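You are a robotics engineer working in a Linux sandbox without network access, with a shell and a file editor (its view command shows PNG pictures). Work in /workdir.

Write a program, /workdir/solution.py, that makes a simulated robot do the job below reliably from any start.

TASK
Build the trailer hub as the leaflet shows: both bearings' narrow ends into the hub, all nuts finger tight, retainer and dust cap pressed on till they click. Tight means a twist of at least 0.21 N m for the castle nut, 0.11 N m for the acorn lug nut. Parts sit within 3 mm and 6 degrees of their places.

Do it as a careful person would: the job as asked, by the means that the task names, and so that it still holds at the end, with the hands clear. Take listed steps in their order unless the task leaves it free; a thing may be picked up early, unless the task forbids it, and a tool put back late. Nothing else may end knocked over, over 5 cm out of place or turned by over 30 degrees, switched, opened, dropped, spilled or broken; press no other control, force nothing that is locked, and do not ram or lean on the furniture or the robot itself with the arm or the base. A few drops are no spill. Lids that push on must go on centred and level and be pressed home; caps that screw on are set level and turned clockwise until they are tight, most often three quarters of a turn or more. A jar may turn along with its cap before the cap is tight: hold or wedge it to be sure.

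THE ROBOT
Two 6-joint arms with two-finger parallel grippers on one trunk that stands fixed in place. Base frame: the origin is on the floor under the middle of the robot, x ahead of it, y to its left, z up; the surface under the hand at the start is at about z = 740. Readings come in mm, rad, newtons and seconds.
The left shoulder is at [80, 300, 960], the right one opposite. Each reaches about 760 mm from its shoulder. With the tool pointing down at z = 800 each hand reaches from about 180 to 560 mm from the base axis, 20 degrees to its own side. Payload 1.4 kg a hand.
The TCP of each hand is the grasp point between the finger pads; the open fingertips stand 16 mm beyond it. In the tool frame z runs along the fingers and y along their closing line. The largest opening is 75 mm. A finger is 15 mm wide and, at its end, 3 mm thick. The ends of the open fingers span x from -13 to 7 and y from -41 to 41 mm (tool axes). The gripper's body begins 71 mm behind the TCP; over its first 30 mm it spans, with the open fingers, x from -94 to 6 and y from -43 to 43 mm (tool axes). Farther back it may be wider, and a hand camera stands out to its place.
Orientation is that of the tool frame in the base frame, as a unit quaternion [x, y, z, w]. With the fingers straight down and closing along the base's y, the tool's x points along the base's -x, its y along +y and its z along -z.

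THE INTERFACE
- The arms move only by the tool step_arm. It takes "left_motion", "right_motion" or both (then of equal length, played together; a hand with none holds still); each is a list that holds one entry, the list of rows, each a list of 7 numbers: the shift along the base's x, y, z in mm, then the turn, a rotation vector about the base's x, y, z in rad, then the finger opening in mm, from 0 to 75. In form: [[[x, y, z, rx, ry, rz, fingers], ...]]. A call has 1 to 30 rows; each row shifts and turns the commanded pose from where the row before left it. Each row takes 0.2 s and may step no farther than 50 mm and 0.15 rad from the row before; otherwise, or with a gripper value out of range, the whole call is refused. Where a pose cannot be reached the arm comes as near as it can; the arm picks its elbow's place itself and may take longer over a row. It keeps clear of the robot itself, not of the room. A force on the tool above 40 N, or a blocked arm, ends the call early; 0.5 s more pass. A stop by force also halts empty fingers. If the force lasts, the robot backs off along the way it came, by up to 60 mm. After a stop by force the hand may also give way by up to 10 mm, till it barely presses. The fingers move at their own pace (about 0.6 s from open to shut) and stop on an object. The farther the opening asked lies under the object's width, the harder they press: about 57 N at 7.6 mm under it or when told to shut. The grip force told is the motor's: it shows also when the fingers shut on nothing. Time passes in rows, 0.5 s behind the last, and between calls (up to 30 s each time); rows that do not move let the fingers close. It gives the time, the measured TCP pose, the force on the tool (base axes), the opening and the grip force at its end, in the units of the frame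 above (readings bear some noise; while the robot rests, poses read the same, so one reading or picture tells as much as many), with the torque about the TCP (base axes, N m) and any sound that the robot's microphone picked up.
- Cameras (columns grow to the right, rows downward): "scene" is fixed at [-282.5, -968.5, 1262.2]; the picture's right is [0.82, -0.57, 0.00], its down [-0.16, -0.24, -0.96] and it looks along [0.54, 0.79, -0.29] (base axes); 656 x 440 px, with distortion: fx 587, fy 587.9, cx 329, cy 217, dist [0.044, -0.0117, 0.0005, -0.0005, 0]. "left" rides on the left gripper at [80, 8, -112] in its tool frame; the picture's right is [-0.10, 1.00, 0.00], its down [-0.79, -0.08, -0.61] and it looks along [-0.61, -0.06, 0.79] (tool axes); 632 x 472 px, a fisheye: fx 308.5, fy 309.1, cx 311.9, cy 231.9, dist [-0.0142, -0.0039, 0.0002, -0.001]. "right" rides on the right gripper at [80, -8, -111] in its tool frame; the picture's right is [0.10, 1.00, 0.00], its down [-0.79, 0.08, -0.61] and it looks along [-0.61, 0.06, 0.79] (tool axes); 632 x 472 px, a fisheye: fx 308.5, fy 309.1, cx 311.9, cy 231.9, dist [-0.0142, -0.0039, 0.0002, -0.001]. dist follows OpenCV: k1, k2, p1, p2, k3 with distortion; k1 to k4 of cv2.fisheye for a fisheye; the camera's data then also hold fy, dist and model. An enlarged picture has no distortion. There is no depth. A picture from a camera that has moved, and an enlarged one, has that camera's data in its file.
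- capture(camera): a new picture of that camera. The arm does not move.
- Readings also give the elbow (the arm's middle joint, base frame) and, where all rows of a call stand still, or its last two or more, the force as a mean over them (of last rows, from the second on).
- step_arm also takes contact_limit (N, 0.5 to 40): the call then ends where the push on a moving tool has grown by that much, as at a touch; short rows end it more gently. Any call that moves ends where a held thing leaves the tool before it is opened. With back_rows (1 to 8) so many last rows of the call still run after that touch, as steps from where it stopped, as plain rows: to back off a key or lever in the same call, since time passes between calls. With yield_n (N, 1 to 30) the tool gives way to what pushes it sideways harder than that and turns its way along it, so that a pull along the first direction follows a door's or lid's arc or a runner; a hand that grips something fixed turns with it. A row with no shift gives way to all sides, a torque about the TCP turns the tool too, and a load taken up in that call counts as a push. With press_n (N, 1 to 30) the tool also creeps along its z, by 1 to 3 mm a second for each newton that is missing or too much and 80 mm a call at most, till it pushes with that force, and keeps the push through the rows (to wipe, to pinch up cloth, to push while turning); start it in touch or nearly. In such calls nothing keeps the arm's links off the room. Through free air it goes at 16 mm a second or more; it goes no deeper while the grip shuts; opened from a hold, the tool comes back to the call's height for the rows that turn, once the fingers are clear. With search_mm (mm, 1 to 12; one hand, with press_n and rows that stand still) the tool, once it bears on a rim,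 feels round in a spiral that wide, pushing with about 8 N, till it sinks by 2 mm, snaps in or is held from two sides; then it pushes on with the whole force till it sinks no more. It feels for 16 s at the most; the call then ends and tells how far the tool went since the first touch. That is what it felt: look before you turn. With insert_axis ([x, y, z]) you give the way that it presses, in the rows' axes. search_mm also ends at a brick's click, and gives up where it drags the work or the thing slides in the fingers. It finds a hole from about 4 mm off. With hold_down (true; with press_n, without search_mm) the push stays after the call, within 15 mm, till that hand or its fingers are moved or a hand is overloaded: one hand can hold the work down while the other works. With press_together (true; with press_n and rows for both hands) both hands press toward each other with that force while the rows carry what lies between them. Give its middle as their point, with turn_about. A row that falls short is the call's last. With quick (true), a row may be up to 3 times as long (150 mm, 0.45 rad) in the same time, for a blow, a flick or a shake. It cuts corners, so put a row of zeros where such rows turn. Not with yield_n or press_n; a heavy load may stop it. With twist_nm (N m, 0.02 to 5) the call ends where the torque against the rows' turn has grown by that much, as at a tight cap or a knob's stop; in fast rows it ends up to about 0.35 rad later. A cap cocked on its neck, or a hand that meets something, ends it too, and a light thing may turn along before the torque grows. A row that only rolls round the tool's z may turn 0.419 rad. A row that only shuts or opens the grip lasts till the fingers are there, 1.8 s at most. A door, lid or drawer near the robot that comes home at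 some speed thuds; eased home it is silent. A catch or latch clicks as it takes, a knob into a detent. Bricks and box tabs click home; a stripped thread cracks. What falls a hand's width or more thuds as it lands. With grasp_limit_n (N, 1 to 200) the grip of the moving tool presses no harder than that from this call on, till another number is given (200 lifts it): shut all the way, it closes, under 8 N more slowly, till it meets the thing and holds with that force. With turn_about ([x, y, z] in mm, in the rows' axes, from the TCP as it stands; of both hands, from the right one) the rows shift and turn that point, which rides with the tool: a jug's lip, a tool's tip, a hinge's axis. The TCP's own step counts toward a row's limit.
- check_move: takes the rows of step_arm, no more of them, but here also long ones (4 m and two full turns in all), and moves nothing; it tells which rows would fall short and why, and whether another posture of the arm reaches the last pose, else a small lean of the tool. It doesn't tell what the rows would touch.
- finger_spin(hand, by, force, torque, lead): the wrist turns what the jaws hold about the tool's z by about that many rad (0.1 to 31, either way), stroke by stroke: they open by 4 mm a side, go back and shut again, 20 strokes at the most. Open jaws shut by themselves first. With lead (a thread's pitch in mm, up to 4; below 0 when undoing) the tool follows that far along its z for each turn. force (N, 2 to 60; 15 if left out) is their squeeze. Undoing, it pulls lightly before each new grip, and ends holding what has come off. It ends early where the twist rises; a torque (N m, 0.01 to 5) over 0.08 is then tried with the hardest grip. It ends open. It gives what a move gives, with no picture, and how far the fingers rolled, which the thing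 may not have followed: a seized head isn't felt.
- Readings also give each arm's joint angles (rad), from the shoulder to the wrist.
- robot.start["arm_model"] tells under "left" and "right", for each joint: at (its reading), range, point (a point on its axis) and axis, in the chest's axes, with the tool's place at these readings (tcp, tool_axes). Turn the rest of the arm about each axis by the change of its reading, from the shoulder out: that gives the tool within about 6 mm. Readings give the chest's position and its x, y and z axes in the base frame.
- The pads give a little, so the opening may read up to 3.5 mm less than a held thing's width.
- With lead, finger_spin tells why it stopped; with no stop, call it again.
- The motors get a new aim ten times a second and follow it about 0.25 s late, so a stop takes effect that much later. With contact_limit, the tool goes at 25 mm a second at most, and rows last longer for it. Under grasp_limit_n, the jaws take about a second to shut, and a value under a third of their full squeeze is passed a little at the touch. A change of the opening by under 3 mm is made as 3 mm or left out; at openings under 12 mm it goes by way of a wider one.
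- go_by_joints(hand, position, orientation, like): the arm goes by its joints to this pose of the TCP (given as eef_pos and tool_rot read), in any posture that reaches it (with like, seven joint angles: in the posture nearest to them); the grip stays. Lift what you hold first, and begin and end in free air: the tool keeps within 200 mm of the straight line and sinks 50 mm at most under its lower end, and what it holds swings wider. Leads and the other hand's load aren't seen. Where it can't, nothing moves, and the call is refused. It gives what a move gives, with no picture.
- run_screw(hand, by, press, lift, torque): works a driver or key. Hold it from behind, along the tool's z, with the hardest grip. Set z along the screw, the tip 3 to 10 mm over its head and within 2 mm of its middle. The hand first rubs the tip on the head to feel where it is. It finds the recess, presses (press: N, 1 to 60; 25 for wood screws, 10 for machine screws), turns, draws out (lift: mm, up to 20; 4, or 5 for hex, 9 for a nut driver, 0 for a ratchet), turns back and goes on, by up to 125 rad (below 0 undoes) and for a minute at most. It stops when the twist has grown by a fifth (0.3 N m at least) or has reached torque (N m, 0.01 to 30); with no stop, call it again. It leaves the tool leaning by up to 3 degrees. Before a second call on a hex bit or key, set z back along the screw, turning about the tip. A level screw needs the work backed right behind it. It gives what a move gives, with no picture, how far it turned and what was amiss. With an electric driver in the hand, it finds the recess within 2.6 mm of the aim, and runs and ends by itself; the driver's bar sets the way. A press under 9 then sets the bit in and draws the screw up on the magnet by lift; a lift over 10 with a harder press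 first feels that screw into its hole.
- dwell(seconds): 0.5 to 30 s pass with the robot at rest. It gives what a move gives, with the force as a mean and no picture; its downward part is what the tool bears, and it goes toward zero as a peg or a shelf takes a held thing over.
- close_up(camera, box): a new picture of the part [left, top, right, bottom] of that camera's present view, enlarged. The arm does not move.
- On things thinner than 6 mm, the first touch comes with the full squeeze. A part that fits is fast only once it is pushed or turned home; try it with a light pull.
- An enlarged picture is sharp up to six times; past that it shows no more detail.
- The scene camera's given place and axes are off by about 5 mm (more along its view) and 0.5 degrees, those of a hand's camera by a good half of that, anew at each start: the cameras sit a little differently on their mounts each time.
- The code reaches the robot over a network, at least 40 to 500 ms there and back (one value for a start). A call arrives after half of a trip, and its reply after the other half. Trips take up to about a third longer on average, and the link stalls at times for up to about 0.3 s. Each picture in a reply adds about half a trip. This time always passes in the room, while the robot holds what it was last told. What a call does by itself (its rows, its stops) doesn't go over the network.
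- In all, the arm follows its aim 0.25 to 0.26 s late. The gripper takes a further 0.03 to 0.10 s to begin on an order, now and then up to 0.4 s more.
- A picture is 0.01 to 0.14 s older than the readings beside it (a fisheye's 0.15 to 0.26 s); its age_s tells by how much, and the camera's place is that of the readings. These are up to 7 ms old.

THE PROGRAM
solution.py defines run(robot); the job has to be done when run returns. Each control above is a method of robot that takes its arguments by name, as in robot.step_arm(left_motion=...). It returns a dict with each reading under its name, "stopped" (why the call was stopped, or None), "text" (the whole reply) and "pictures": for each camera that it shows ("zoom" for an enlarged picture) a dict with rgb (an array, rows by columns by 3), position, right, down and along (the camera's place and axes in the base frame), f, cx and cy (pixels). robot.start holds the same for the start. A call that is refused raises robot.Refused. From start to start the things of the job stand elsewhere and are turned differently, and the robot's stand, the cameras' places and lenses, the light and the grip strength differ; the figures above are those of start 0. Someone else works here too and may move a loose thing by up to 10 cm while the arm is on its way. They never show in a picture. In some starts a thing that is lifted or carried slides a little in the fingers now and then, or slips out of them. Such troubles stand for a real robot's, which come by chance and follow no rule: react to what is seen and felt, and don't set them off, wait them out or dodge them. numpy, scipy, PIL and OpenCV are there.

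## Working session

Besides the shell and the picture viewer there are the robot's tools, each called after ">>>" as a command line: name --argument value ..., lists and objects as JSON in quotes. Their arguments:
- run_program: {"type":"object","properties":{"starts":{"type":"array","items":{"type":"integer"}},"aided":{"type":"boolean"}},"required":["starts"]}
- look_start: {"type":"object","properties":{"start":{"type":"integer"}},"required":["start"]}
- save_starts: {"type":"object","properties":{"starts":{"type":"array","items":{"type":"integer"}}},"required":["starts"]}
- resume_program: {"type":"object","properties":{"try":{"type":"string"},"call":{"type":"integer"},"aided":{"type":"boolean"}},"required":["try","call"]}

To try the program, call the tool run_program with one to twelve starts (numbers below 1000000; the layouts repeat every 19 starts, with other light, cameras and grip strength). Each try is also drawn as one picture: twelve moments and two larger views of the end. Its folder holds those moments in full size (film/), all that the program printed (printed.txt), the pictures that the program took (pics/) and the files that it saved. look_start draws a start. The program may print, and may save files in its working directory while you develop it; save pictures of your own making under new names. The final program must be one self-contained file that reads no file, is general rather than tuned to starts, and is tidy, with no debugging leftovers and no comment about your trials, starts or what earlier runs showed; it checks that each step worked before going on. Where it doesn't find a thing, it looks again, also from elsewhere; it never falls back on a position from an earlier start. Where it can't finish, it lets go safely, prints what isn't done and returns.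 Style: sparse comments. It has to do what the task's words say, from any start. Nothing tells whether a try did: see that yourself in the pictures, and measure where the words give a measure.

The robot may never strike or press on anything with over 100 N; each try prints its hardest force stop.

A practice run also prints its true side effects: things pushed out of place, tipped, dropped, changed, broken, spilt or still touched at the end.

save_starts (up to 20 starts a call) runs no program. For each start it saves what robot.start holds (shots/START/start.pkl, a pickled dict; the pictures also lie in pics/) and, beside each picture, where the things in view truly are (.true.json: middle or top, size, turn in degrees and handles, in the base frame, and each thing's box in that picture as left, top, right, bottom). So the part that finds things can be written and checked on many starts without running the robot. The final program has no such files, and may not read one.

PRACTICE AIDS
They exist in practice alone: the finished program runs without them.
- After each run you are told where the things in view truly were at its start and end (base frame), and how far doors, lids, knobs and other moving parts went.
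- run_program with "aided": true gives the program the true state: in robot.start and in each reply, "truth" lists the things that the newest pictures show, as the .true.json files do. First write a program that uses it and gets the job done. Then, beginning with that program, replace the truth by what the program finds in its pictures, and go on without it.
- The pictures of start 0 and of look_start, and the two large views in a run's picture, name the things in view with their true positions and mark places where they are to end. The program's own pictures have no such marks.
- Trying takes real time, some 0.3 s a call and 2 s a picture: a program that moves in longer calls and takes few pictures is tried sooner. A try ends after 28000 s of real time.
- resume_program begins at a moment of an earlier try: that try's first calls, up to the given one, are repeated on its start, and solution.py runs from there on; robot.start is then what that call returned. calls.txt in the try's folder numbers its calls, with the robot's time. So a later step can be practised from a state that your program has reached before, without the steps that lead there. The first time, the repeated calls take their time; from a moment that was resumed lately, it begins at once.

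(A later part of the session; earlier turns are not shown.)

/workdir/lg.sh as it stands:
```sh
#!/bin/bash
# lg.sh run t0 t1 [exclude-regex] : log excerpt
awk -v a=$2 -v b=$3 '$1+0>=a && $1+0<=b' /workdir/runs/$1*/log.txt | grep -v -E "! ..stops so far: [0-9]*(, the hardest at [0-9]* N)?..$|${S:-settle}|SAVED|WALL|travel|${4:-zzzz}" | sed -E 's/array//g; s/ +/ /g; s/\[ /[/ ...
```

```bash
cd /workdir; cat src/8_fit.py src/9_run.py
```

```text
# ---------------------------------------------------------------- putting the parts on

class Step:
    """How a part goes on, in heights of its lower face: where it meets a rim, is let go and ends."""

    def __init__(self, kind, mouth, low, seat, lean=12, over=164.0, twist=0.0, pitch=0.0, turns=0.0, stud=None):
        self.kind, self.mouth, self.low, self.seat = kind, mouth, low, seat
        self.lean, self.over, self.twist, self.pitch, self.stud = lean, over, twist, pitch, stud
        self.thing, self.free, self.turned = None, 2 * np.pi * turns, 0.0


def leaflet():
    return [Step(seal, 67.8, 58.5, 57.4, lean=-15), Step(inner, 130.9, 80, 67.8), Step(hub, None, 59, 57.5, over=167),
            Step(outer, 130.9, 125.8, 117.7), Step(washer, 149.3, 139, 132.2),
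            Step(castle, 149.3, 141, 135, twist=0.38, pitch=1.5, turns=3.3),
            Step(retainer, 151.3, 142, 138.3, over=168), Step(cap, 132.5, 129.7, 128.5, over=168),
            *(Step(lug, 128, 119, 109.6, over=150, twist=0.25, pitch=1.27, turns=5.6, stud=stud) for stud in (1, 3, 0, 2, 4))]


GAP = 3.0
SIXTH = np.pi / 3
HEADINGS = np.arange(36) * 10 * DEGREE
Wrench = collections.namedtuple("Wrench", "hold gape first span")


def runs(free):
    """For each of a ring of places, how many free ones follow it downward and upward."""
    twice = np.r_[free, free].astype(int)
    count = lambda row: int(np.cumprod(row[1:len(free)]).sum())
    return [(count(twice[i + len(free)::-1]), count(twice[i:])) for i in range(len(free))]


def eased(arc):
    """The angles of a brisk turn that starts and ends softly."""
    rows = np.arange(int(abs(arc) / 0.28) + 3)
    pace = np.minimum(rows, rows[::-1]).clip(None, 2) + 1
    return arc * np.cumsum(pace) / pace.sum()


class Assembly(Handling):
    def __init__(self, robot):
        super().__init__(robot)
        self.steps = leaflet()

    def base(self, step, hub_pose=None):
        """The pose, at the table's level, of the axis that a step's part goes on."""
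        if step.kind is not lug and hub_pose is None:
            return self.stand.pose
        offset = STUDS[step.stud] * [1, 1, 0] if step.kind is lug else np.zeros(3)
        return (hub_pose or self.hub.pose) @ Pose(offset - 57.5 * Z)

    def sight(self, hand, step, picture):
        """The step's axis as a picture shows it."""
        others = self.screens(hand) + [(t.kind.shape, t.pose) for t in self.mounted if t is not self.hub]
        if not self.hub:
            ray = unit(self.stand.centre - picture.pose.p)
            pose, score = locate(picture, stand, [self.stand.pose.shifted(ray * d) for d in (0, -6, 6)], 8, (8, 0.04), others)
            log('  stand', pose and pose @ (130 * Z) - self.stand.pose @ (130 * Z))  #dev
            if score < 0.3:
                raise Trouble("cannot make out the stand")
            self.sightings.append((hand, hand.read, self.stand, hand.pose.inv @ pose))
            return pose
        others = [(STAND[4:5], self.stand.pose)] + others[:2 if hand.held else 1] + [
            (t.kind.shape, t.pose) for t in self.mounted if t.kind in (castle, retainer, cap, lug)]
        ray = unit(self.hub.centre - picture.pose.p)
        pose, score = locate(picture, hub, [self.hub.pose.shifted(ray * d) for d in (0, -5, 5)], 8, (6, 0.04), others)
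        if score < 0.65:
            spun = locate(picture, hub, hub.spins(self.hub.pose), 12, (6, 0.04), others, tries=4)
            pose, score = spun if spun[1] > score + 0.02 else (pose, score)
        if score < 0.4:
            raise Trouble("cannot make out the hub")
        pose = hub.nearest(pose, self.hub.pose)
        spun = about(2, bearing_of(pose.R[:, 0]) - bearing_of(self.hub.pose.R[:, 0]))
        log('  hub', pose @ (90 * Z) - self.hub.pose @ (90 * Z), 'tilt', angle(pose.axis, Z) / DEGREE, 'spun', rotvec(spun)[2] / DEGREE, score)  #dev
        for thing in self.mounted:
            if thing.kind in (hub, lug):
                thing.pose = thing.pose.turned(spun, self.stand.pose.p)
        return self.base(step, pose)

    def view_of_work(self, hand, step):
        spots = [(self.hub.pose @ (55 * Z), 85) if self.hub else (self.stand.pose @ ((step.mouth or 70) * 0.6 * Z), 100)]
        if hand.held:
            spots.append((hand.part @ (step.kind.middle * Z), step.kind.span + 10))
        return hand.look(*spots)

    def headings(self, hand, step, hold, heights, opening):
        """The postures, at some heights, that hold a part on its axis at each heading, and the room that each leaves."""
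        base, hold = Pose(self.base(step).p), self.squared(hold)
        tools = [[base @ Pose(h * Z, about(2, heading)) @ hold.inv for h in heights] for heading in HEADINGS]
        postures = np.array([[hand.inverse(tool) for tool in column] for column in tools])
        reached, rooms = ease(postures).min(1) > 0.04, np.full(len(HEADINGS), -np.inf)
        if reached.any():
            room = self.room(hand, postures[reached].reshape(-1, 6), opening, laden=False)
            rooms[reached] = room.reshape(-1, len(heights)).min(1)
        return postures, rooms

    def behind_cap(self, point, eye):
        return any(CAP[0].hides(t.pose.inv @ [point], t.pose.inv @ eye)[0] for t in self.mounted if t.kind is cap)

    def approach(self, hand, step, hold, margin=0.8):
        """The best (cost, tool pose) from which to bring a part down, held so."""
        heights = step.over, (step.over + step.low) / 2, step.low
        postures, rooms = self.headings(hand, step, hold, heights, step.kind.width + 6)
        options, free = [], rooms > margin
        for q, ok, (down, up) in zip(postures, free, runs(free)):
            eye = hand.forward(q[-1]) @ hand.mount.p
            if ok and not (step.kind is lug and self.behind_cap(self.base(step) @ (129 * Z), eye)):
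                tool, cost = hand.forward(q[0]), comfort(q) + 0.3 * max(0, 3 - min(down, up))
                if step.kind is hub:
                    # A stud that points away from the shoulder would be hard to reach.
                    cost += 0.6 * math.cos(5 * (bearing_of((tool @ hold).R[:, 0]) - bearing_of(tool.p - shoulder(hand.side))))
                options.append((cost, tool))
        return min(options, key=lambda option: option[0]) if options else None

    def mountable(self, step, most):
        """A function that lists, for a thing, the left hand's grasps with which it can go on."""
        @functools.lru_cache(None)
        def cost_of(lean):
            if not -50 <= lean <= most or (step.kind is hub and not 0 <= lean <= 25):
                return None
            R = tool_axes(0, lean * DEGREE)
            found = self.approach(self.left, step, Pose(max(step.kind.pinch, 7) * Z - R @ PINCH, R).inv)
            return found and found[0] + abs(lean - step.lean) / 16

        return lambda thing: [grasp._replace(cost=grasp.cost + cost_of(lean_of(grasp.tool.inv @ thing.pose)))
                              for grasp in self.grasps(self.left, thing, lambda lean: cost_of(lean) is not None)]

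    def align(self, hand, step, height, aside=0.0, tolerance=0.9):
        """Bring the held part level and on its axis, as far over a height as the shoulder will then lower it."""
        for attempt in range(5):
            picture = self.view_of_work(hand, step)
            self.feel(hand, picture)
            part, target = hand.part, self.sight(hand, step, picture)
            target = target.shifted(aside * unit(hand.pose.R[:, 0] * [1, 1, 0]))
            place = target @ (height * Z) - GAP * hand.drift(hand.hold.p)[:3]
            miss, tilt = part.p - place, angle(part.axis, target.axis)
            log('  align', miss, tilt / DEGREE); import devtools; devtools.compare(hand, step, target)  #dev
            if np.linalg.norm(miss[:2]) < tolerance + 0.15 * attempt and abs(miss[2]) < 2 and tilt < 1.8 * DEGREE:
                break
            if step.kind is seal and height > step.mouth and hand.width > 45:
                break  # It has sprung round on the spindle, and would fall if drawn off again.
            goal = Pose(place, swing(part.axis, target.axis) @ part.R) @ hand.hold.inv
            if np.linalg.norm(miss) > 3 or tilt > 2 * DEGREE:
                hand.line(goal, step=10)
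            hand.settle(goal, hand.hold.p, rounds=3)
        return target

    @staticmethod
    def height(hand, target):
        return (target.inv @ hand.part.p)[2]

    @staticmethod
    def astray(hand, target):
        return np.linalg.norm((target.inv @ hand.part.p)[:2])

    def wriggle(self, hand, pivot, wobble):
        """Turn the held part to and fro and spiral round a point, bearing on it lightly, so that it finds its way."""
        start = hand.pose.shifted(pivot - hand.part.p)
        phases = np.linspace(0, 1, 17)[1:]
        for extent in (0.4, 0.25, 0.12, 0.0):
            poses = [start.turned(about(2, -extent * math.sin(2 * np.pi * t)), pivot)
                     .shifted(wobble * math.sin(np.pi * t) * np.array([math.cos(12 * t), math.sin(12 * t), 0])) for t in phases]
            postures = np.array([hand.inverse(pose) for pose in poses])
            rooms = self.room(hand, np.vstack([hand.q, postures]), hand.width, laden=False)
            if ease(postures).min() > -0.02 and rooms.min() > min(rooms[0], 3) - wobble - 0.5:
                break
        hand.follow(postures, rest=1, force=-4 * Z)

    def sink(self, hand, target, height, stride):
        """Lower the held part along its axis toward a height; tells how high it is then."""
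        catches = 0
        for _ in range(40):
            before = self.height(hand, target)
            depth = min(stride, before - height + 1.5)
            if before < height + 0.5 or catches > 2 or self.astray(hand, target) > 9:
                break
            if stride < 5:
                hand.dip(depth, hand.hold.p)
            else:
                hand.line(Pose(target @ ((before - depth) * Z), hand.part.R) @ hand.hold.inv, step=6, rest=1)
            log('  sink', target.inv @ hand.part.p, hand.force)  #dev
            if before - self.height(hand, target) < 0.4 * depth:
                catches += 1
                self.wriggle(hand, target @ (self.height(hand, target) * Z), 1.2 * catches)
                log('  wriggled', target.inv @ hand.part.p, hand.force)  #dev
        reached = self.height(hand, target)
        hand.relax()
        return reached

    def enter(self, hand, step):
        """Feed the held part in past its rim; where it will not go, try a little to either side."""
        depth = min(6.0, step.mouth - step.low)
        for aside in (0, -1.6, 1.6, -3, 3):
            target = self.align(hand, step, step.mouth, aside)
            hand.dip(self.height(hand, target) - step.mouth + 1, hand.hold.p)
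            self.sink(hand, target, step.mouth - depth, 3.5)
            picture = self.view_of_work(hand, step)
            self.feel(hand, picture)
            target = self.sight(hand, step, picture)
            height = self.height_seen(hand.part, step.kind, target, picture)
            log('  entered', target.inv @ hand.part.p, 'height', height, 'tilt', angle(hand.part.axis, target.axis) / DEGREE); import devtools; devtools.compare(hand, step, target)  #dev
            astray, tilt = self.astray(hand, target), angle(hand.part.axis, target.axis)
            if height + 0.4 * max(0, astray - 2.5) < step.mouth - 0.6 * depth and astray < 7 and tilt < 8 * DEGREE:
                return target
            hand.line(hand.pose.shifted((step.mouth + GAP + 1 - min(height, step.mouth)) * Z), step=4)
        raise Trouble("the " + step.kind.name + " will not go on")

    @staticmethod
    def height_seen(pose, kind, target, picture, size=0.3):
        """The height of a part on an axis, by its line of sight more than by its apparent size."""
        centre, ray = target.inv @ (pose @ (kind.middle * Z)), unit(pose.p - picture.pose.p) @ target.R
        slide = -(centre[:2] @ ray[:2]) / (ray[:2] @ ray[:2] + size)
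        return centre[2] + slide * ray[2] - kind.middle

    def bring_on(self, step):
        hand = self.left
        plan = self.approach(hand, step, hand.hold) or self.approach(hand, step, hand.hold, -1.5)
        if not plan:
            raise Trouble("held badly")
        self.travel(hand, plan[1])
        if step.kind is hub:
            self.feel(hand, hand.look((hand.part @ (50 * Z), 90)))
            target = self.stand.pose
            goal = Pose(target @ (155 * Z), swing(hand.part.axis, Z) @ hand.part.R) @ hand.hold.inv
            hand.line(goal, step=8)
            hand.settle(goal, hand.hold.p, rounds=3)
        else:
            top = 151.5 if step.kind is cap else 149.3
            if step.kind is not lug and step.mouth < top - 5:
                target = self.align(hand, step, top + 3, tolerance=2.2)
                if self.sink(hand, target, step.mouth + GAP + 3, 16) > step.mouth + GAP + 8:
                    raise Trouble("caught on the spindle")
            target = self.enter(hand, step)
        if step.low < (step.mouth or 200) - 7:
            height = self.sink(hand, target, step.low, 14 if step.kind in (hub, inner) else 3.5)
            if height > step.low + (3 if step.twist else 4.5) and step.kind in (hub, seal, castle):
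                raise Trouble("caught on the spindle")

    def wrench(self, step):
        """The hold on a nut with which the hand can turn it farthest, and the heading to start from."""
        best = None
        for play, lean in itertools.product((15, 10), np.arange(-10, 41, 5)):
            R, gape = tool_axes(0, lean * DEGREE), step.kind.width + play
            hold = Pose((24 if step.kind is lug else 10.5) * Z - R @ PINCH, R).inv
            postures, rooms = self.headings(self.left, step, hold, (step.seat, step.seat + 7), gape)
            steady = postures[:, :, 2].min(1) > STEADY_ELBOW
            for usable, penalty in ((steady & (rooms > 4), 0), (steady & (rooms > 0.8), 3), (rooms > 4, 4), (rooms > 0.8, 7)):
                for i, (down, _) in enumerate(runs(usable)):
                    worth = min(down, 19) + play / 2 - abs(lean - 10) / 8 - comfort(postures[i]) - comfort(postures[i - down])
                    worth -= penalty + 8 * (down < 7)
                    if usable[i] and down >= 4 and (not best or worth > best[0]):
                        best = worth, Wrench(hold, gape, HEADINGS[i], min(down, 19) * 10 * DEGREE)
        if not best:
            raise Trouble("no room to turn the " + step.kind.name)
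        log('  wrench', lean_of(best[1].hold), best[1].gape, best[1].first / DEGREE, best[1].span / DEGREE)  #dev
        return best[1]

    @staticmethod
    def twist(hand, step, angles, **options):
        """Turn the fingers clockwise about a nut's axis, down its thread; tells whether they were stopped."""
        start, pivot = hand.pose, hand.part.p
        postures = [hand.inverse(start.turned(about(2, -a), pivot).shifted(-a * step.pitch / 2 / np.pi * Z)) for a in angles]
< truncated lines 263-389 >
...al, step=8)
            hand.settle(goal, tip, rounds=3)
            self.touch_down(hand, tip, 12)
            if np.linalg.norm((hand.pose @ tip - spot)[:2]) < 2.5 + attempt / 2:
                break
        with contextlib.suppress(Trouble):
            for force in itertools.takewhile(lambda _: not self.clicked(), (10, 18, 25, 31, 37, 43, 49)):
                hand.push(force, tip)
                log('  push', force, hand.pose @ tip - spot, hand.force, hand.clicks)  #dev
        hand.relax()
        hand.line(hand.pose.shifted(25 * Z), step=10)


# ---------------------------------------------------------------- the job

MISHAPS = (Trouble, ArithmeticError, LookupError, ValueError, cv2.error)


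class Job(Assembly):
    def candidates(self, kind):
        """The loose things of a kind; for want of one bearing, the other is taken as lying upside down."""
        if kind in self.lacking() and (kind is not lug or all(t.kind is not lug for t in self.things)):
            self.survey()
        bearings = [t for t in self.things if t.kind in (inner, outer)]
        if kind in (inner, outer) and bearings and all(t.kind is not kind for t in bearings):
            bearings[-1].kind, bearings[-1].pose = kind, bearings[-1].pose @ Pose(kind.height * Z, about(0, np.pi))
        things = [t for t in self.things if t.kind is kind]
        if not things:
            raise Trouble("cannot find the " + kind.name)
        return things

    def shift(self, things, worth):
        """Move the first of some things that can be got at, or else one that hems them in, or else push one."""
        def apart(other):
            return min(np.linalg.norm(other.centre - thing.centre) for thing in things) - other.kind.span

        neighbours = [t for t in sorted(self.things, key=apart) if t not in things and apart(t) < 90]
        for thing, bold in [(t, False) for t in things + neighbours] + [(t, True) for t in things]:
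            with contextlib.suppress(Blocked):
                return self.restage(thing, worth if thing in things else self.handiness, bold)
        for thing in things:
            with contextlib.suppress(Blocked):
                return self.nudge(thing)
        raise Blocked(things[0])

    def clear_round_spindle(self):
        """Take away what would be hard to reach once the hub is on."""
        def apart(thing):
            return np.linalg.norm((thing.centre - self.stand.centre)[:2])

        for last in (False, False, False, True):
            self.mounted += [Thing(hub, self.stand.pose @ Pose(57.5 * Z)), Thing(cap, self.stand.pose @ Pose(128.5 * Z))]
            near = [t for t in self.things if t.kind is not hub and apart(t) < 220
                    and (apart(t) < 100 or all(len(self.grasps(hand, t, from_above)) < 6 for hand in self.hands))]
            del self.mounted[-2:]
            for thing in (thing for thing in near if thing in self.things):
                try:
                    self.shift([thing], self.handiness)
                except Blocked:
                    if last and apart(thing) < 100 and self.setbacks < 6:
                        raise

    def fetch(self, step):
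        """Get a step's part into the left hand, held so that it can go on."""
        direct, anyhow = self.mountable(step, 50 if step.kind is lug else 37), self.mountable(step, 50)

        def worth(thing):
            options = direct(thing)
            return cheapest(options).cost if options else 9 + self.handiness(thing)

        for moves in range(6):
            things = sorted(self.candidates(step.kind), key=lambda t: worth(t) + self.random.uniform(0, 3 * self.setbacks))
            for choices in (direct, anyhow)[:1 + (moves > 1 or self.setbacks > 0)]:
                if choices(things[0]):
                    return self.take(self.left, things[0], choices)
            self.shift(things, worth)
        raise Trouble("cannot get the " + step.kind.name + " ready")

    def spot(self, step, least):
        """The pose on its axis in which a step's part shows from here, if it does."""
        hand, kind = self.left, step.kind
        picture = hand.look((self.base(step) @ (110 * Z), 100 if kind is not lug else 130))
        if kind is hub:
            target, others = self.stand.pose, self.screens(hand) + [(STAND[4:5], self.stand.pose)]
        else:
            try:
                target = self.sight(hand, step, picture)
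            except Trouble:
                return None
            shift = target @ self.base(step).inv
            others = self.screens(hand) + [(STAND[4:5], shift @ self.stand.pose)] * (kind not in (cap, lug)) + [
                (t.kind.shape, shift @ t.pose) for t in self.mounted if t.kind is (cap if kind is lug else hub)]
        heights = np.arange(step.seat, (step.mouth or 100) + 6, 7)
        guesses = [pose for h in heights for pose in kind.spins(target @ Pose(h * Z))]
        pose, score = locate(picture, kind, guesses, 9, (4, 0.06), others, tries=5)
        if score < 0.55 and kind is not hub:
            guesses = [kind.posed(target @ ((h + kind.middle + 4) * Z), axis, spin) for h in heights[-3:]
                       for axis in axes_at((16, 32), 8) for spin in (0, np.pi / 6)[:1 + bool(kind.sides)]]
            cocked = locate(picture, kind, guesses, 9, (4, 0.1), others, tries=6)
            pose, score = cocked if cocked[1] > max(score + 0.1, 0.5) else (pose, score)
        if score > least:
            seen, ray = target.inv @ pose, unit(pose.p - picture.pose.p) @ target.R
            height = seen.p[2] if kind is hub else self.height_seen(pose, kind, target, picture, 0.1)
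            log('  inspect', kind.name, 'height', height, 'seat', step.seat, seen.p, 'tilt', angle(seen.axis, Z) / DEGREE, score)  #dev
            if angle(seen.axis, Z) > 8 * DEGREE:
                return self.base(step) @ seen
            if height > step.seat - 2.5 or kind is hub:
                return self.base(step) @ seen.shifted(ray * (height - seen.p[2]) / ray[2])

    def sits(self, step, pose, highest):
        """Whether a part lies level on its axis, below a height."""
        seen = self.base(step).inv @ pose
        return seen.p[2] < highest and angle(seen.axis, Z) < 8 * DEGREE and np.linalg.norm(seen.p[:2]) < (9 if step.kind is hub else 4)

    def inspect(self, step, highest, least=0.4):
        """The pose of a step's part, or None; what looks amiss from here is looked at from elsewhere too."""
        hand, poses = self.left, []
        for variant in range(4):
            steep = angle(hand.eye.p - self.base(step) @ (step.seat * Z), Z) < 22 * DEGREE
            far = np.linalg.norm(hand.pose.p - self.base(step) @ (step.over * Z)) > 70
            if variant or steep or far or not self.shows(hand, hand.pose, step):
                self.face(hand, step, variant)
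            pose = self.spot(step, least)
            if pose and (self.sits(step, pose, highest) or any(np.linalg.norm(pose.p - other.p) < 4 for other in poses)):
                return pose
            poses += filter(None, [pose])
        return poses[-1] if poses else None

    def shows(self, hand, tool, step):
        """Whether the camera has a step's place, and most of the hub, in view."""
        view, point = Picture(hand.lens, tool @ hand.mount), self.base(step) @ ((step.seat + 20) * Z)
        return not (step.kind is lug and self.behind_cap(point, view.pose.p)) and (not self.hub or share_in_view(view, self.hub) > 0.85)

    def face(self, hand, step, variant):
        """Bring the camera to where it has a step's place in clear view."""
        point = (self.base(step).p + self.stand.pose.p) / 2 + (step.seat + 10) * Z
        ahead = bearing_of(point - shoulder(hand.side)) + (0, -0.6, 0.6, 0)[variant]
        views = itertools.product(range(190, 320, 25), range(20, 56, 5), np.arange(-8, 9) * 0.25)
        for far, slant, aside in sorted(views, key=lambda v: v[0] / 8 + abs(v[1] - (40, 40, 40, 28)[variant]) + 20 * abs(v[2])):
            pose = self.viewpoint(hand, point, far, slant * DEGREE, ahead + aside)
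            if self.usable(hand, pose) and self.shows(hand, pose, step):
                hand.opening = 75.0
                return self.travel(hand, pose)
        raise Trouble("no view of the " + step.kind.name)

    def judge(self, step, aim, highest):
        """Tell whether a part has come down to a height; if it is askew, or above another, it counts as loose again."""
        pose = self.inspect(step, aim)
        thing, self.started = self.started, None
        if pose is None:
            raise Missing(thing)
        thing.pose = pose
        if not self.sits(step, pose, highest):
            self.things.append(thing)
            raise Trouble("the " + step.kind.name + " sits askew")
        self.started = thing
        return self.sits(step, pose, aim)

    def fit(self, step):
        """Take a step on from wherever it stands, and check it."""
        hand, kind, clicks, earlier = self.left, step.kind, step.kind in (retainer, cap), len(self.catches())
        if not self.started:
            if kind is hub and not hand.held:
                self.clear_round_spindle()
                self.calibrate(hand)
            if not hand.held:
                self.fetch(step)
            hand.clicks = min(hand.clicks, earlier)
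            self.bring_on(step)
            if kind is cap and hand.clicks < earlier:  # It has knocked the retainer off its catch.
                self.withdraw(hand)
                return self.set_down(hand)
            if step.twist:
                self.start_thread(step)
            self.started = hand.held
            self.things.remove(self.started)
            # The fingers that hold the outer bearing have little room in the hub's mouth.
            self.let_go(hand, 30, 2 if kind is outer else 9)
        thing, highest = self.started, step.low + 4 if step.twist or clicks else step.seat + 3.5
        self.judge(step, highest, highest)
        if step.twist:
            self.screw(step, thing)
        if clicks and not self.clicked():
            self.press_home(step)
        if (step.twist or clicks) and not self.judge(step, step.seat + 2.5, highest):
            hand.clicks = min(hand.clicks, earlier)
            raise Trouble("the " + kind.name + " is not home")
        if clicks and not self.clicked() and self.setbacks < 2:
            raise Trouble("the " + kind.name + " has not clicked")
        thing.pose = Pose(self.base(step) @ (step.seat * Z), about(2, bearing_of(thing.pose.R[:, 0])))
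        self.mounted.append(thing)
        step.thing, self.started, self.hub = thing, None, thing if kind is hub else self.hub
        if clicks:
            hand.clicks = earlier + 1

    def recover(self, step, trouble):
        """Get clear, and find out anew where things are."""
        lost = [(trouble.thing, trouble.thing.centre)] if isinstance(trouble, Missing) else []

        def check(hand):
            hand.call("dwell", seconds=0.5)
            if hand.held and not self.grasped(hand, hand.held.kind):
                lost.append((hand.held, hand.pose.p))
                hand.held = None

        for hand in self.hands:
            if hand.held or hand.pose.p[2] < TABLE + 175:
                check(hand)
                if not hand.held and hand.opening < hand.width:
                    hand.grip(hand.width + 10)
                with contextlib.suppress(Trouble):
                    self.withdraw(hand, 30)
                check(hand)
        for hand in self.hands:
            if hand.held:
                keep = hand is self.left and hand.held.kind is step.kind and self.setbacks % 2 and "badly" not in str(trouble)
                try:
                    self.feel(hand, hand.look((hand.part @ (hand.held.kind.middle * Z), hand.held.kind.span + 25)))
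                except Trouble:
                    keep = False
                if not keep:
                    self.set_down(hand)
        for thing, point in lost:
            self.things = [t for t in self.things if t is not thing]
            self.started = None if thing is self.started else self.started
            due, near = thing.kind is step.kind, np.linalg.norm((point - self.base(step).p)[:2]) < 45
            if due and near and self.setbacks % 3 and self.inspect(step, 200, 0.52):
                self.started = thing
                continue
            self.survey(first=[point])
            if due and thing.kind in self.lacking() and self.inspect(step, 200, 0.45):
                self.started = thing

    def set_down(self, hand):
        hand.held.pose = hand.part
        self.put(hand, self.rests(hand.held, self.handiness))

    def persist(self, step):
        trouble = None
        for self.setbacks in range(12):
            try:
                if trouble:
                    self.recover(step, trouble)
                return self.fit(step)
            except MISHAPS as again:
                trouble = again
                import traceback; log('TROUBLE', step.kind.name, self.setbacks, repr(trouble), [f.name for f in traceback.extract_tb(again.__traceback__)][1:]); self.checkpoint('trouble')  #dev
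        raise trouble

    def build(self):
        for hand in self.hands:
            hand.anchor()
            hand.line(hand.pose.shifted([0, 0, 950 - hand.pose.p[2]]))
        for last in (False, False, True):
            try:
                self.get_bearings()
                break
            except MISHAPS:
                import traceback; log('TROUBLE bearings', traceback.format_exc())  #dev
                if last:
                    raise
        self.survey()
        self.checkpoint('surveyed')  #dev
        self.assemble()

    def undone(self):
        return [step for step in self.steps if not step.thing]

    def assemble(self):
        for _ in range(2 * len(self.steps)):
            if not self.undone():
                return
            log('STEP', len(self.mounted), self.undone()[0].kind.name)  #dev
            self.persist(self.undone()[0])
            if self.left.clicks < len(self.catches()):
                popped = self.catches()[-1]
                self.started, popped.thing = popped.thing, None
                self.mounted.remove(self.started)
            self.checkpoint('step%d' % (len(self.mounted) - 1))  #dev

    def checkpoint(self, name):  #dev
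        pass  #dev

    def leave(self):
        """Set down what is held and draw both hands back."""
        for hand in self.hands:
            with contextlib.suppress(*MISHAPS):
                if hand.held:
                    self.withdraw(hand)
                    self.set_down(hand)
        for hand in self.hands:
            with contextlib.suppress(*MISHAPS):
                self.make_way(hand)


def run(robot):
    job = Job(robot)
    try:
        job.build()
    except MISHAPS as mishap:
        print("Stopped:", mishap)
    job.leave()
    if job.undone():
        print("Not fitted:", ", ".join(step.kind.name for step in job.undone()))
```

```bash
cd /workdir; sed -n 258,401p src/8_fit.py; sed -n 182,202p src/6b_survey.py
```

```text
    @staticmethod
    def twist(hand, step, angles, **options):
        """Turn the fingers clockwise about a nut's axis, down its thread; tells whether they were stopped."""
        start, pivot = hand.pose, hand.part.p
        postures = [hand.inverse(start.turned(about(2, -a), pivot).shifted(-a * step.pitch / 2 / np.pi * Z)) for a in angles]
        step.turned += angles[-1]
        try:
            hand.follow(postures, force=-1.5 * Z, **options)
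        except Trouble as trouble:
            if not re.search("torque|left the tool|short", str(trouble)):
                raise
            return True
        return False

    def stroke(self, hand, step, arc):
        """Turn a nut on with a light grip, briskly while it has thread to spare; tells whether it may have come tight."""
        brisk = min(arc, step.free - step.turned)
        # Ending between two flats, the jaws stand wider if the nut has stayed behind.
        pieces = [min(brisk, (brisk - 0.26) // SIXTH * SIXTH + SIXTH - 0.26)] if brisk > 0.6 else []
        if brisk < arc or not pieces:
            pieces += [0.42] * max(int((arc - sum(pieces)) / 0.42), not pieces)
        hand.opening = step.kind.width - 5.5
        for k, piece in enumerate(pieces):
            pivot, before = hand.part.p, hand.part  #dev
            angles = eased(piece) if piece > 0.45 else [piece / 2, piece]
            stopped = self.twist(hand, step, angles, wait=0 if k else 2, rest=1, quick=True)
            log('  stroke', piece / DEGREE, (-rotvec(hand.part.R @ before.R.T)[2] / DEGREE + 30) % 360 - 30, stopped, 'w', hand.width, 'drift', hand.part.p - pivot, hand.torque(hand.part.p)[2], 'count', step.turned / DEGREE); import devtools; devtools.tell(hand, step.kind.name, above=830)  #dev
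            if stopped or abs(hand.width - step.kind.width + 0.7) > 0.9 or hand.torque(hand.part.p)[2] > 0.17:
                return True
        return False

    def tighten(self, hand, step):
        """Turn a nut on, little by little, with the full grip; tells whether it withstands the step's twist."""
        hand.grip(step.kind.width - 9)
        start, pivot, narrowest = hand.pose, hand.part.p, hand.width
        for arc in (0.12, 0.24, 0.36, 0.48):
            turned = -rotvec(hand.pose.R @ start.R.T)[2]
            self.twist(hand, step, [arc - turned], rest=3)
            torque, narrowest = hand.torque(pivot)[2], min(narrowest, hand.width)
            log('  tighten', arc, -rotvec(hand.pose.R @ start.R.T)[2], 'w', hand.width, 'torque', torque, hand.force); import devtools; devtools.tell(hand, step.kind.name, above=830)  #dev
            if not self.grasped(hand, step.kind) or (turned > 0.05 and torque < 0.13):
                break
            if torque > step.twist or (torque > 0.17 and hand.width > narrowest + 1):
                return True
        return False

    def start_thread(self, step):
        """Give a nut that has just been put on as much of a turn as there is room for."""
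        hand = self.left
        hand.hold, step.turned = self.squared(hand.hold), 0.0
        free = self.headings(hand, step, hand.hold, (step.low,), step.kind.width + 8)[1] > 0.8
        room = runs(free)[round(bearing_of(hand.part.R[:, 0]) / DEGREE / 10) % 36][0]
        if room > 2 and abs(lean_of(hand.hold)) < 30:
            self.twist(hand, step, np.arange(1, min(room - 2, 12) + 1) * 8 * DEGREE, rest=1, twist_nm=0.2)

    def regrip(self, nut, wrench, near, look):
        """Bring the open fingers round a nut's flats, as far back as they may go; tells by how much they fall short."""
        hand, slack = self.left, max(0.1, SIXTH - wrench.span + 0.2)
        hand.opening = wrench.gape
        if hand.adrift:
            hand.grip(wrench.gape)
            hand.anchor()

        def goal(short):
            return Pose(nut.pose.p, about(2, wrench.first - max(-0.1, short))) @ wrench.hold.inv

        short = (wrench.first - bearing_of(nut.pose.R[:, 0]) + slack) % SIXTH - slack
        if near:
            back = (wrench.first - bearing_of((hand.pose @ wrench.hold).R[:, 0]) + 0.5) % (2 * np.pi) - 0.5 - max(-0.1, short)
            hand.follow([hand.inverse(goal(short).turned(about(2, a - back), nut.pose.p)) for a in eased(back)],
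                        wait=2, quick=True)
        else:
            self.travel(hand, max((goal(short).shifted(h * Z) for h in (20, 13, 6)), key=lambda pose: ease(hand.inverse(pose)) > 0))
        for attempt in range(5):
            if look and not self.behind_cap(nut.centre + 8 * Z, hand.eye.p):
                seen = self.see(hand, nut, 8)
                nut.pose = Pose(seen.p, about(2, bearing_of(seen.R[:, 0])))
                short += wrapped(6 * (wrench.first - bearing_of(seen.R[:, 0]) - short)) / 6
                short += SIXTH * (short < -slack - 0.1) - SIXTH * (short > wrench.span - 0.1)
            miss = (hand.pose @ wrench.hold).inv @ goal(short) @ wrench.hold
            turned, room = abs(bearing_of(miss.R[:, 0])), 2.8 + attempt / 2
            log('  regrip', miss.p, bearing_of(miss.R[:, 0]) / DEGREE, 'look' * bool(look), 'short', short / DEGREE)  #dev
            if (abs(miss.p + 0.3 * Z) < (room, min(room, (wrench.gape - nut.kind.width) / 2 - 1.5), room - 0.5)).all() and turned < 0.15:
                hand.hold = hand.pose.inv @ Pose(nut.pose.p, (hand.pose @ wrench.hold).R)
                return max(-0.1, short)
            look = np.linalg.norm(miss.p) > 8 or turned > 0.3
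            if look or turned > 0.12:
                hand.line(goal(short), step=8)
            hand.settle(goal(short), weights=(0.6, 0.6, 0.6), rounds=2)
        raise Trouble("cannot get a grip on the " + nut.kind.name)

    def screw(self, step, nut):
        """Run a nut down, stroke by stroke, till it withstands the step's twist."""
        hand, wrench = self.left, self.wrench(step)
        stiff = False
        for count in range(60):
            short, before = self.regrip(nut, wrench, count > 0, stiff or count % 3 == 0), step.turned
            if stiff and self.tighten(hand, step):
                hand.grip(wrench.gape)
                return self.withdraw(hand, 30)
            stiff = hand.torque(nut.pose.p)[2] > 0.17 if stiff else self.stroke(hand, step, wrench.span - short)
            sunk = (step.turned - before) * step.pitch / 2 / np.pi
            nut.pose = Pose(nut.pose.p - sunk * Z, about(2, bearing_of(hand.part.R[:, 0])))
            if step.turned > step.free + 8 * np.pi:
                break
        step.turned = step.free
        raise Trouble("the " + nut.kind.name + " does not come tight")

    def catches(self):
        return [step for step in self.steps if step.thing and step.kind in (retainer, cap)]

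    def clicked(self):
        """Whether one more click has been heard than the mounted parts account for."""
        return self.left.clicks > len(self.catches())

    def press_home(self, step):
        """Press on a part with the fingertips till it clicks."""
        hand, tip = self.left, np.array([2.0, 0, 16])
        top = step.seat + step.kind.height
        options = [self.approach(hand, Step(step.kind, None, top + 3, 0, over=top + 20), Pose(-R @ tip, R).inv)
                   for R in (tool_axes(0, lean * DEGREE) for lean in (0, 10, 20, 30))]
        if not any(options):
            raise Trouble("no room to press the " + step.kind.name)
        tool = min(((plan[0] + 0.5 * k, plan[1]) for k, plan in enumerate(options) if plan), key=lambda plan: plan[0])[1]
        hand.opening = 25.0 if step.kind is retainer else 13.0
        self.travel(hand, tool)
        spot = self.sight(hand, step, self.view_of_work(hand, step)) @ (top * Z)
        for attempt in range(3):
            goal = Pose(spot - (6 + attempt) * hand.drift(tip)[:3] - tool.R @ tip, tool.R)
            if attempt:
                hand.line(hand.pose.shifted(10 * Z))
            hand.line(goal, step=8)
            hand.settle(goal, tip, rounds=3)
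            self.touch_down(hand, tip, 12)
            if np.linalg.norm((hand.pose @ tip - spot)[:2]) < 2.5 + attempt / 2:
                break
        with contextlib.suppress(Trouble):
            for force in itertools.takewhile(lambda _: not self.clicked(), (10, 18, 25, 31, 37, 43, 49)):
                hand.push(force, tip)
                log('  push', force, hand.pose @ tip - spot, hand.force, hand.clicks)  #dev
        hand.relax()
        hand.line(hand.pose.shifted(25 * Z), step=10)


                blur = np.linalg.norm(seen.p - hand.mount.p) / 200
                parts += [(pose @ middle - thing.centre) / blur, rotvec(pose.R @ thing.pose.R.T) / blur / 0.004]
            return np.concatenate(parts)

        fit = least_squares(misfit, start, loss="soft_l1", x_scale=[0.01] * 6 + [3] * 3 + [3, 3, 0.01] * len(loose))
        apply(fit.x)
        log('calibrate', hand.name, np.degrees(fit.x[:6]), fit.x[6:], 'rms', np.sqrt((fit.fun[len(start):].reshape(-1, 6) ** 2).mean(0)))  #dev

    def find_stand(self, hand):
        points = [self.stand.pose.p if self.stand else (480, 200), (440, 80), (470, 330), (560, 200), (370, 200)] * 3
        for _ in range(15):
            point = points.pop(0)
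            plate = green_plate(*plan_view(hand, self.overlook(hand, point)))
            if plate is not None and np.linalg.norm(plate[:2] - point[:2]) > 70:
                points.insert(0, plate)
            elif plate is not None:
                if hand is self.left:
                    self.stand = Thing(stand, Pose(plate))
                if self.sight_landmark(hand, hand.read, hand.look((plate + 70 * Z, 165)), self.stand, 64):
                    return
        raise Trouble("cannot find the stand")
```

```bash
cd /workdir; cat dev/x18.py; cat dev/lg.sh; cat /tmp/ed.py; ls runs | tail -20
```

```text
from aid import *
import devtools, traceback, time, os
class Abort(Exception): pass
def wall():
    open('tick','w').close(); return os.stat('tick').st_mtime
class Timed(Counter):
    def __getattr__(s,k):
        f=Counter.__getattr__(s,k)
        def g(**kw):
            if wall()-T0[0]>WALL*60: raise Abort('wall')
            return f(**kw)
        return g
class Dev(Job):
    troubles=0
    def checkpoint(self,name):
        if name=='trouble':
            self.troubles+=1; name='trouble%d'%self.troubles
        try: save(self,name)
        except Exception as e: log('nosave',repr(e))
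        log('WALL',int(wall()-T0[0]))
        if self.troubles>=LIMIT or len(self.mounted)>=UPTO: raise Abort(name)
LIMIT,UPTO,WALL,T0=12,99,185,[0]
def run(robot):
    T0[0]=wall(); job=Dev(Timed(robot))
    try:
        try: job.build(); print('DONE troubles',job.troubles,'cpu',int(time.process_time()))
        except MISHAPS as t: print('Stopped',t,len(job.mounted)); log(traceback.format_exc())
        job.leave()
    except Exception as e:
        log(traceback.format_exc()); print('END',repr(e),len(job.mounted),'troubles',job.troubles,'min',int((wall()-T0[0])/60))
def sub(f,a,b,n=1):
    f='/workdir/'+f; s=open(f).read(); assert s.count(a)>=1,(f,a); open(f,'w').write(s.replace(a,b) if n==0 else s.replace(a,b,n))
def cut(f,a,b,new):
    f='/workdir/'+f; s=open(f).read(); i=s.index(a); j=s.index(b,i+1) if b else len(s); open(f,'w').write(s[:i]+new+s[j:])
051_start90
051_start92
051_start93
052_start4
053_start4
053_start5
054_start5
055_start5
056_start101
056_start102
056_start104
056_start107
056_start108
056_start109
056_start110
056_start111
056_start112
056_start95
056_start96
056_start99cat: dev/lg.sh: No such file or directory
```

```bash
cd /workdir; cat lg.sh; grep TROUBLE runs/056_*/log.txt | grep -v import | cut -c1-190 | sed 's/runs.056_start//; s/.log.txt//'
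```

```text
#!/bin/bash
# lg.sh run t0 t1 [exclude-regex] : log excerpt
awk -v a=$2 -v b=$3 '$1+0>=a && $1+0<=b' /workdir/runs/$1*/log.txt | grep -v -E "! ..stops so far: [0-9]*(, the hardest at [0-9]* N)?..$|${S:-settle}|SAVED|WALL|travel|${4:-zzzz}" | sed -E 's/array//g; s/ +/ /g; s/\[ /[/g; s/([0-9]\.[0-9])[0-9]/\1/g; s/the commanded pose is now the measured one//; s/toolx.*//' | cut -c1-${W:-150}
101: 342.5 TROUBLE inner bearing 0 Missing('cannot find the inner bearing') ['fit', 'fetch', 'take', 'see']
102: 713.2 TROUBLE outer bearing 0 Trouble('stopped in row 5 (left hand): the held thing left the tool; the commanded pose is now the measured one') ['fit', 'bring_on',
102: 754.0 TROUBLE outer bearing 1 Trouble('stopped in row 6 (left hand): the held thing left the tool; the commanded pose is now the measured one') ['fit', 'fetch', 't
102: 796.3 TROUBLE outer bearing 2 Trouble('held badly') ['fit', 'bring_on']
102: 840.6 TROUBLE outer bearing 3 Trouble('stopped in row 5 (left hand): the held thing left the tool; the commanded pose is now the measured one') ['fit', 'bring_on',
102: 947.7 TROUBLE washer 0 Trouble('the arm fell short') ['fit', 'fetch', 'take', 'make_way', 'travel', 'follow', 'send']
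102:1024.6 TROUBLE castle nut 0 Missing('cannot find the castle nut') ['fit', 'fetch', 'take', 'see']
102:1877.7 TROUBLE lug nut 0 Trouble('cannot get a grip on the lug nut') ['fit', 'screw', 'regrip']
102:1903.5 TROUBLE lug nut 1 Missing('cannot find the lug nut') ['fit', 'screw', 'regrip', 'see']
104: 208.2 TROUBLE grease seal 0 Trouble('stopped in row 2 (right hand): the held thing left the tool; the commanded pose is now the measured one') ['fit', 'fetch', 'sh
104: 257.1 TROUBLE grease seal 1 Trouble('missed the grease seal') ['fit', 'fetch', 'take']
104: 305.5 TROUBLE grease seal 2 Trouble('cannot make out the grease seal') ['fit', 'bring_on', 'align', 'feel']
104: 562.3 TROUBLE grease seal 3 Trouble('the grease seal sits askew') ['fit', 'judge']
104: 577.2 TROUBLE grease seal 4 Trouble('stopped in row 10 (left hand): the held thing left the tool; the commanded pose is now the measured one') ['fit', 'fetch', 'ta
104: 596.4 TROUBLE grease seal 5 Blocked('cannot get at the grease seal') ['fit', 'fetch', 'shift']
104: 616.4 TROUBLE grease seal 6 Blocked('cannot get at the grease seal') ['fit', 'fetch', 'shift']
104: 626.9 TROUBLE grease seal 7 Blocked('cannot get at the grease seal') ['fit', 'fetch', 'shift']
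104: 637.2 TROUBLE grease seal 8 Blocked('cannot get at the grease seal') ['fit', 'fetch', 'shift']
104: 648.4 TROUBLE grease seal 9 Blocked('cannot get at the grease seal') ['fit', 'fetch', 'shift']
104: 658.8 TROUBLE grease seal 10 Blocked('cannot get at the grease seal') ['fit', 'fetch', 'shift']
104: 685.1 TROUBLE grease seal 11 Missing('cannot find the lug nut') ['fit', 'fetch', 'shift', 'restage', 'take', 'see']
107: 549.7 TROUBLE hub 0 Trouble('stopped in row 3 (left hand): the force on the tool passed its limit at 40 N (the readings are from after the stop); the commanded pos
107: 578.1 TROUBLE hub 1 Trouble('cannot make out the lug nut') ['fit', 'clear_round_spindle', 'shift', 'restage', 'take', 'feel']
107: 679.1 TROUBLE outer bearing 0 Trouble('held badly') ['fit', 'bring_on']
107: 854.8 TROUBLE castle nut 0 Trouble('stopped in row 5 (left hand): the held thing left the tool; the commanded pose is now the measured one') ['fit', 'bring_on', 't
107:1132.6 TROUBLE castle nut 1 Trouble('the castle nut does not come tight') ['fit', 'screw']
107:1273.6 TROUBLE castle nut 2 Trouble('the castle nut does not come tight') ['fit', 'screw']
107:1423.5 TROUBLE castle nut 3 Trouble('the castle nut does not come tight') ['fit', 'screw']
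107:1573.3 TROUBLE castle nut 4 Trouble('the castle nut does not come tight') ['fit', 'screw']
108: 506.8 TROUBLE washer 0 Trouble('stopped in row 7 (left hand): the held thing left the tool; the commanded pose is now the measured one') ['fit', 'bring_on', 'trave
108:1636.0 TROUBLE lug nut 0 Trouble('cannot make out the lug nut') ['fit', 'bring_on', 'enter', 'feel']
108:1642.5 TROUBLE lug nut 1 Trouble('stopped in row 7 (left hand): the held thing left the tool; the commanded pose is now the measured one') ['fit', 'bring_on', 'trav
108:1944.7 TROUBLE lug nut 0 Missing('cannot find the lug nut') ['fit', 'judge']
110:1262.3 TROUBLE hub 0 Trouble('cannot find the hub') ['fit', 'fetch', 'candidates']
110:1740.4 TROUBLE hub 1 Trouble('cannot find the hub') ['fit', 'fetch', 'candidates']
110:2212.1 TROUBLE hub 2 Trouble('cannot find the hub') ['fit', 'fetch', 'candidates']
110:2698.0 TROUBLE hub 3 Trouble('cannot find the hub') ['fit', 'fetch', 'candidates']
111: 982.0 TROUBLE lug nut 0 Missing('cannot find the lug nut') ['fit', 'fetch', 'take', 'see']
112: 336.3 TROUBLE grease seal 0 Trouble('the grease seal sits askew') ['fit', 'judge']
112: 356.3 TROUBLE grease seal 1 Trouble('stopped in row 11 (left hand): the held thing left the tool; the commanded pose is now the measured one') ['fit', 'fetch', 'ta
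112: 577.8 TROUBLE hub 0 Missing('cannot find the lug nut') ['fit', 'clear_round_spindle', 'shift', 'restage', 'take', 'see']
112: 599.3 TROUBLE hub 1 Missing('cannot find the lug nut') ['fit', 'clear_round_spindle', 'shift', 'restage', 'take', 'see']
112: 643.6 TROUBLE hub 2 Trouble("something is in the fingers' way") ['fit', 'clear_round_spindle', 'shift', 'restage', 'take', 'close_in']
112: 658.2 TROUBLE hub 3 Missing('cannot find the lug nut') ['fit', 'clear_round_spindle', 'shift', 'restage', 'take', 'see']
112: 680.9 TROUBLE hub 4 Missing('cannot find the lug nut') ['fit', 'clear_round_spindle', 'shift', 'restage', 'take', 'see']
112: 702.6 TROUBLE hub 5 Missing('cannot find the lug nut') ['fit', 'clear_round_spindle', 'shift', 'restage', 'take', 'see']
112: 721.8 TROUBLE hub 6 Missing('cannot find the lug nut') ['fit', 'clear_round_spindle', 'shift', 'restage', 'take', 'see']
112: 742.5 TROUBLE hub 7 Missing('cannot find the lug nut') ['fit', 'clear_round_spindle', 'shift', 'restage', 'take', 'see']
112: 767.4 TROUBLE hub 8 Missing('cannot find the lug nut') ['fit', 'clear_round_spindle', 'shift', 'restage', 'take', 'see']
112: 786.8 TROUBLE hub 9 Missing('cannot find the lug nut') ['fit', 'clear_round_spindle', 'shift', 'restage', 'take', 'see']
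95: 620.9 TROUBLE washer 0 Missing('cannot find the washer') ['fit', 'fetch', 'take', 'see']
95: 704.8 TROUBLE castle nut 0 Trouble('stopped in row 5 (left hand): the held thing left the tool; the commanded pose is now the measured one') ['fit', 'bring_on', 'tr
95:1353.1 TROUBLE lug nut 0 Trouble("something is in the fingers' way") ['fit', 'fetch', 'shift', 'restage', 'take', 'close_in']
95:1399.1 TROUBLE lug nut 1 Trouble("something is in the fingers' way") ['fit', 'fetch', 'shift', 'restage', 'take', 'close_in']
95:2024.1 TROUBLE lug nut 0 Trouble('stopped in row 5 (right hand): the held thing left the tool; the commanded pose is now the measured one') ['fit', 'fetch', 'shift',
96: 383.8 TROUBLE hub 0 Trouble("something is in the fingers' way") ['fit', 'clear_round_spindle', 'shift', 'restage', 'take', 'close_in']
96: 414.5 TROUBLE hub 1 Trouble("something is in the fingers' way") ['fit', 'clear_round_spindle', 'shift', 'restage', 'take', 'close_in']
96: 446.0 TROUBLE hub 2 Trouble("something is in the fingers' way") ['fit', 'clear_round_spindle', 'shift', 'restage', 'take', 'close_in']
96: 478.3 TROUBLE hub 3 Trouble("something is in the fingers' way") ['fit', 'clear_round_spindle', 'shift', 'restage', 'take', 'close_in']
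96: 510.2 TROUBLE hub 4 Trouble("something is in the fingers' way") ['fit', 'clear_round_spindle', 'shift', 'restage', 'take', 'close_in']
96: 563.9 TROUBLE hub 5 Trouble('stopped in row 7 (left hand): the held thing left the tool; the commanded pose is now the measured one') ['fit', 'fetch', 'take', 'with
96: 844.9 TROUBLE castle nut 0 Trouble('cannot make out the castle nut') ['fit', 'bring_on', 'enter', 'feel']
96:1936.7 TROUBLE lug nut 0 Trouble('the lug nut sits askew') ['fit', 'judge']
96:2010.9 TROUBLE lug nut 1 Missing('cannot find the lug nut') ['fit', 'screw', 'regrip', 'see']
96:2117.3 TROUBLE lug nut 2 Trouble('stopped in row 12 (left hand): the arm was blocked; the commanded pose is now the measured one') ['fit', 'bring_on', 'travel', 'fol
99:1687.9 TROUBLE lug nut 0 Trouble('the arm fell short') ['fit', 'screw', 'regrip', 'follow', 'send']
99:2158.7 TROUBLE lug nut 0 Trouble('the arm fell short') ['fit', 'screw', 'regrip', 'settle', 'send']
99:2173.4 TROUBLE lug nut 1 Trouble('the arm fell short') ['fit', 'screw', 'regrip', 'settle', 'send']
99:2187.8 TROUBLE lug nut 2 Trouble('the arm fell short') ['fit', 'screw', 'regrip', 'settle', 'send']
```

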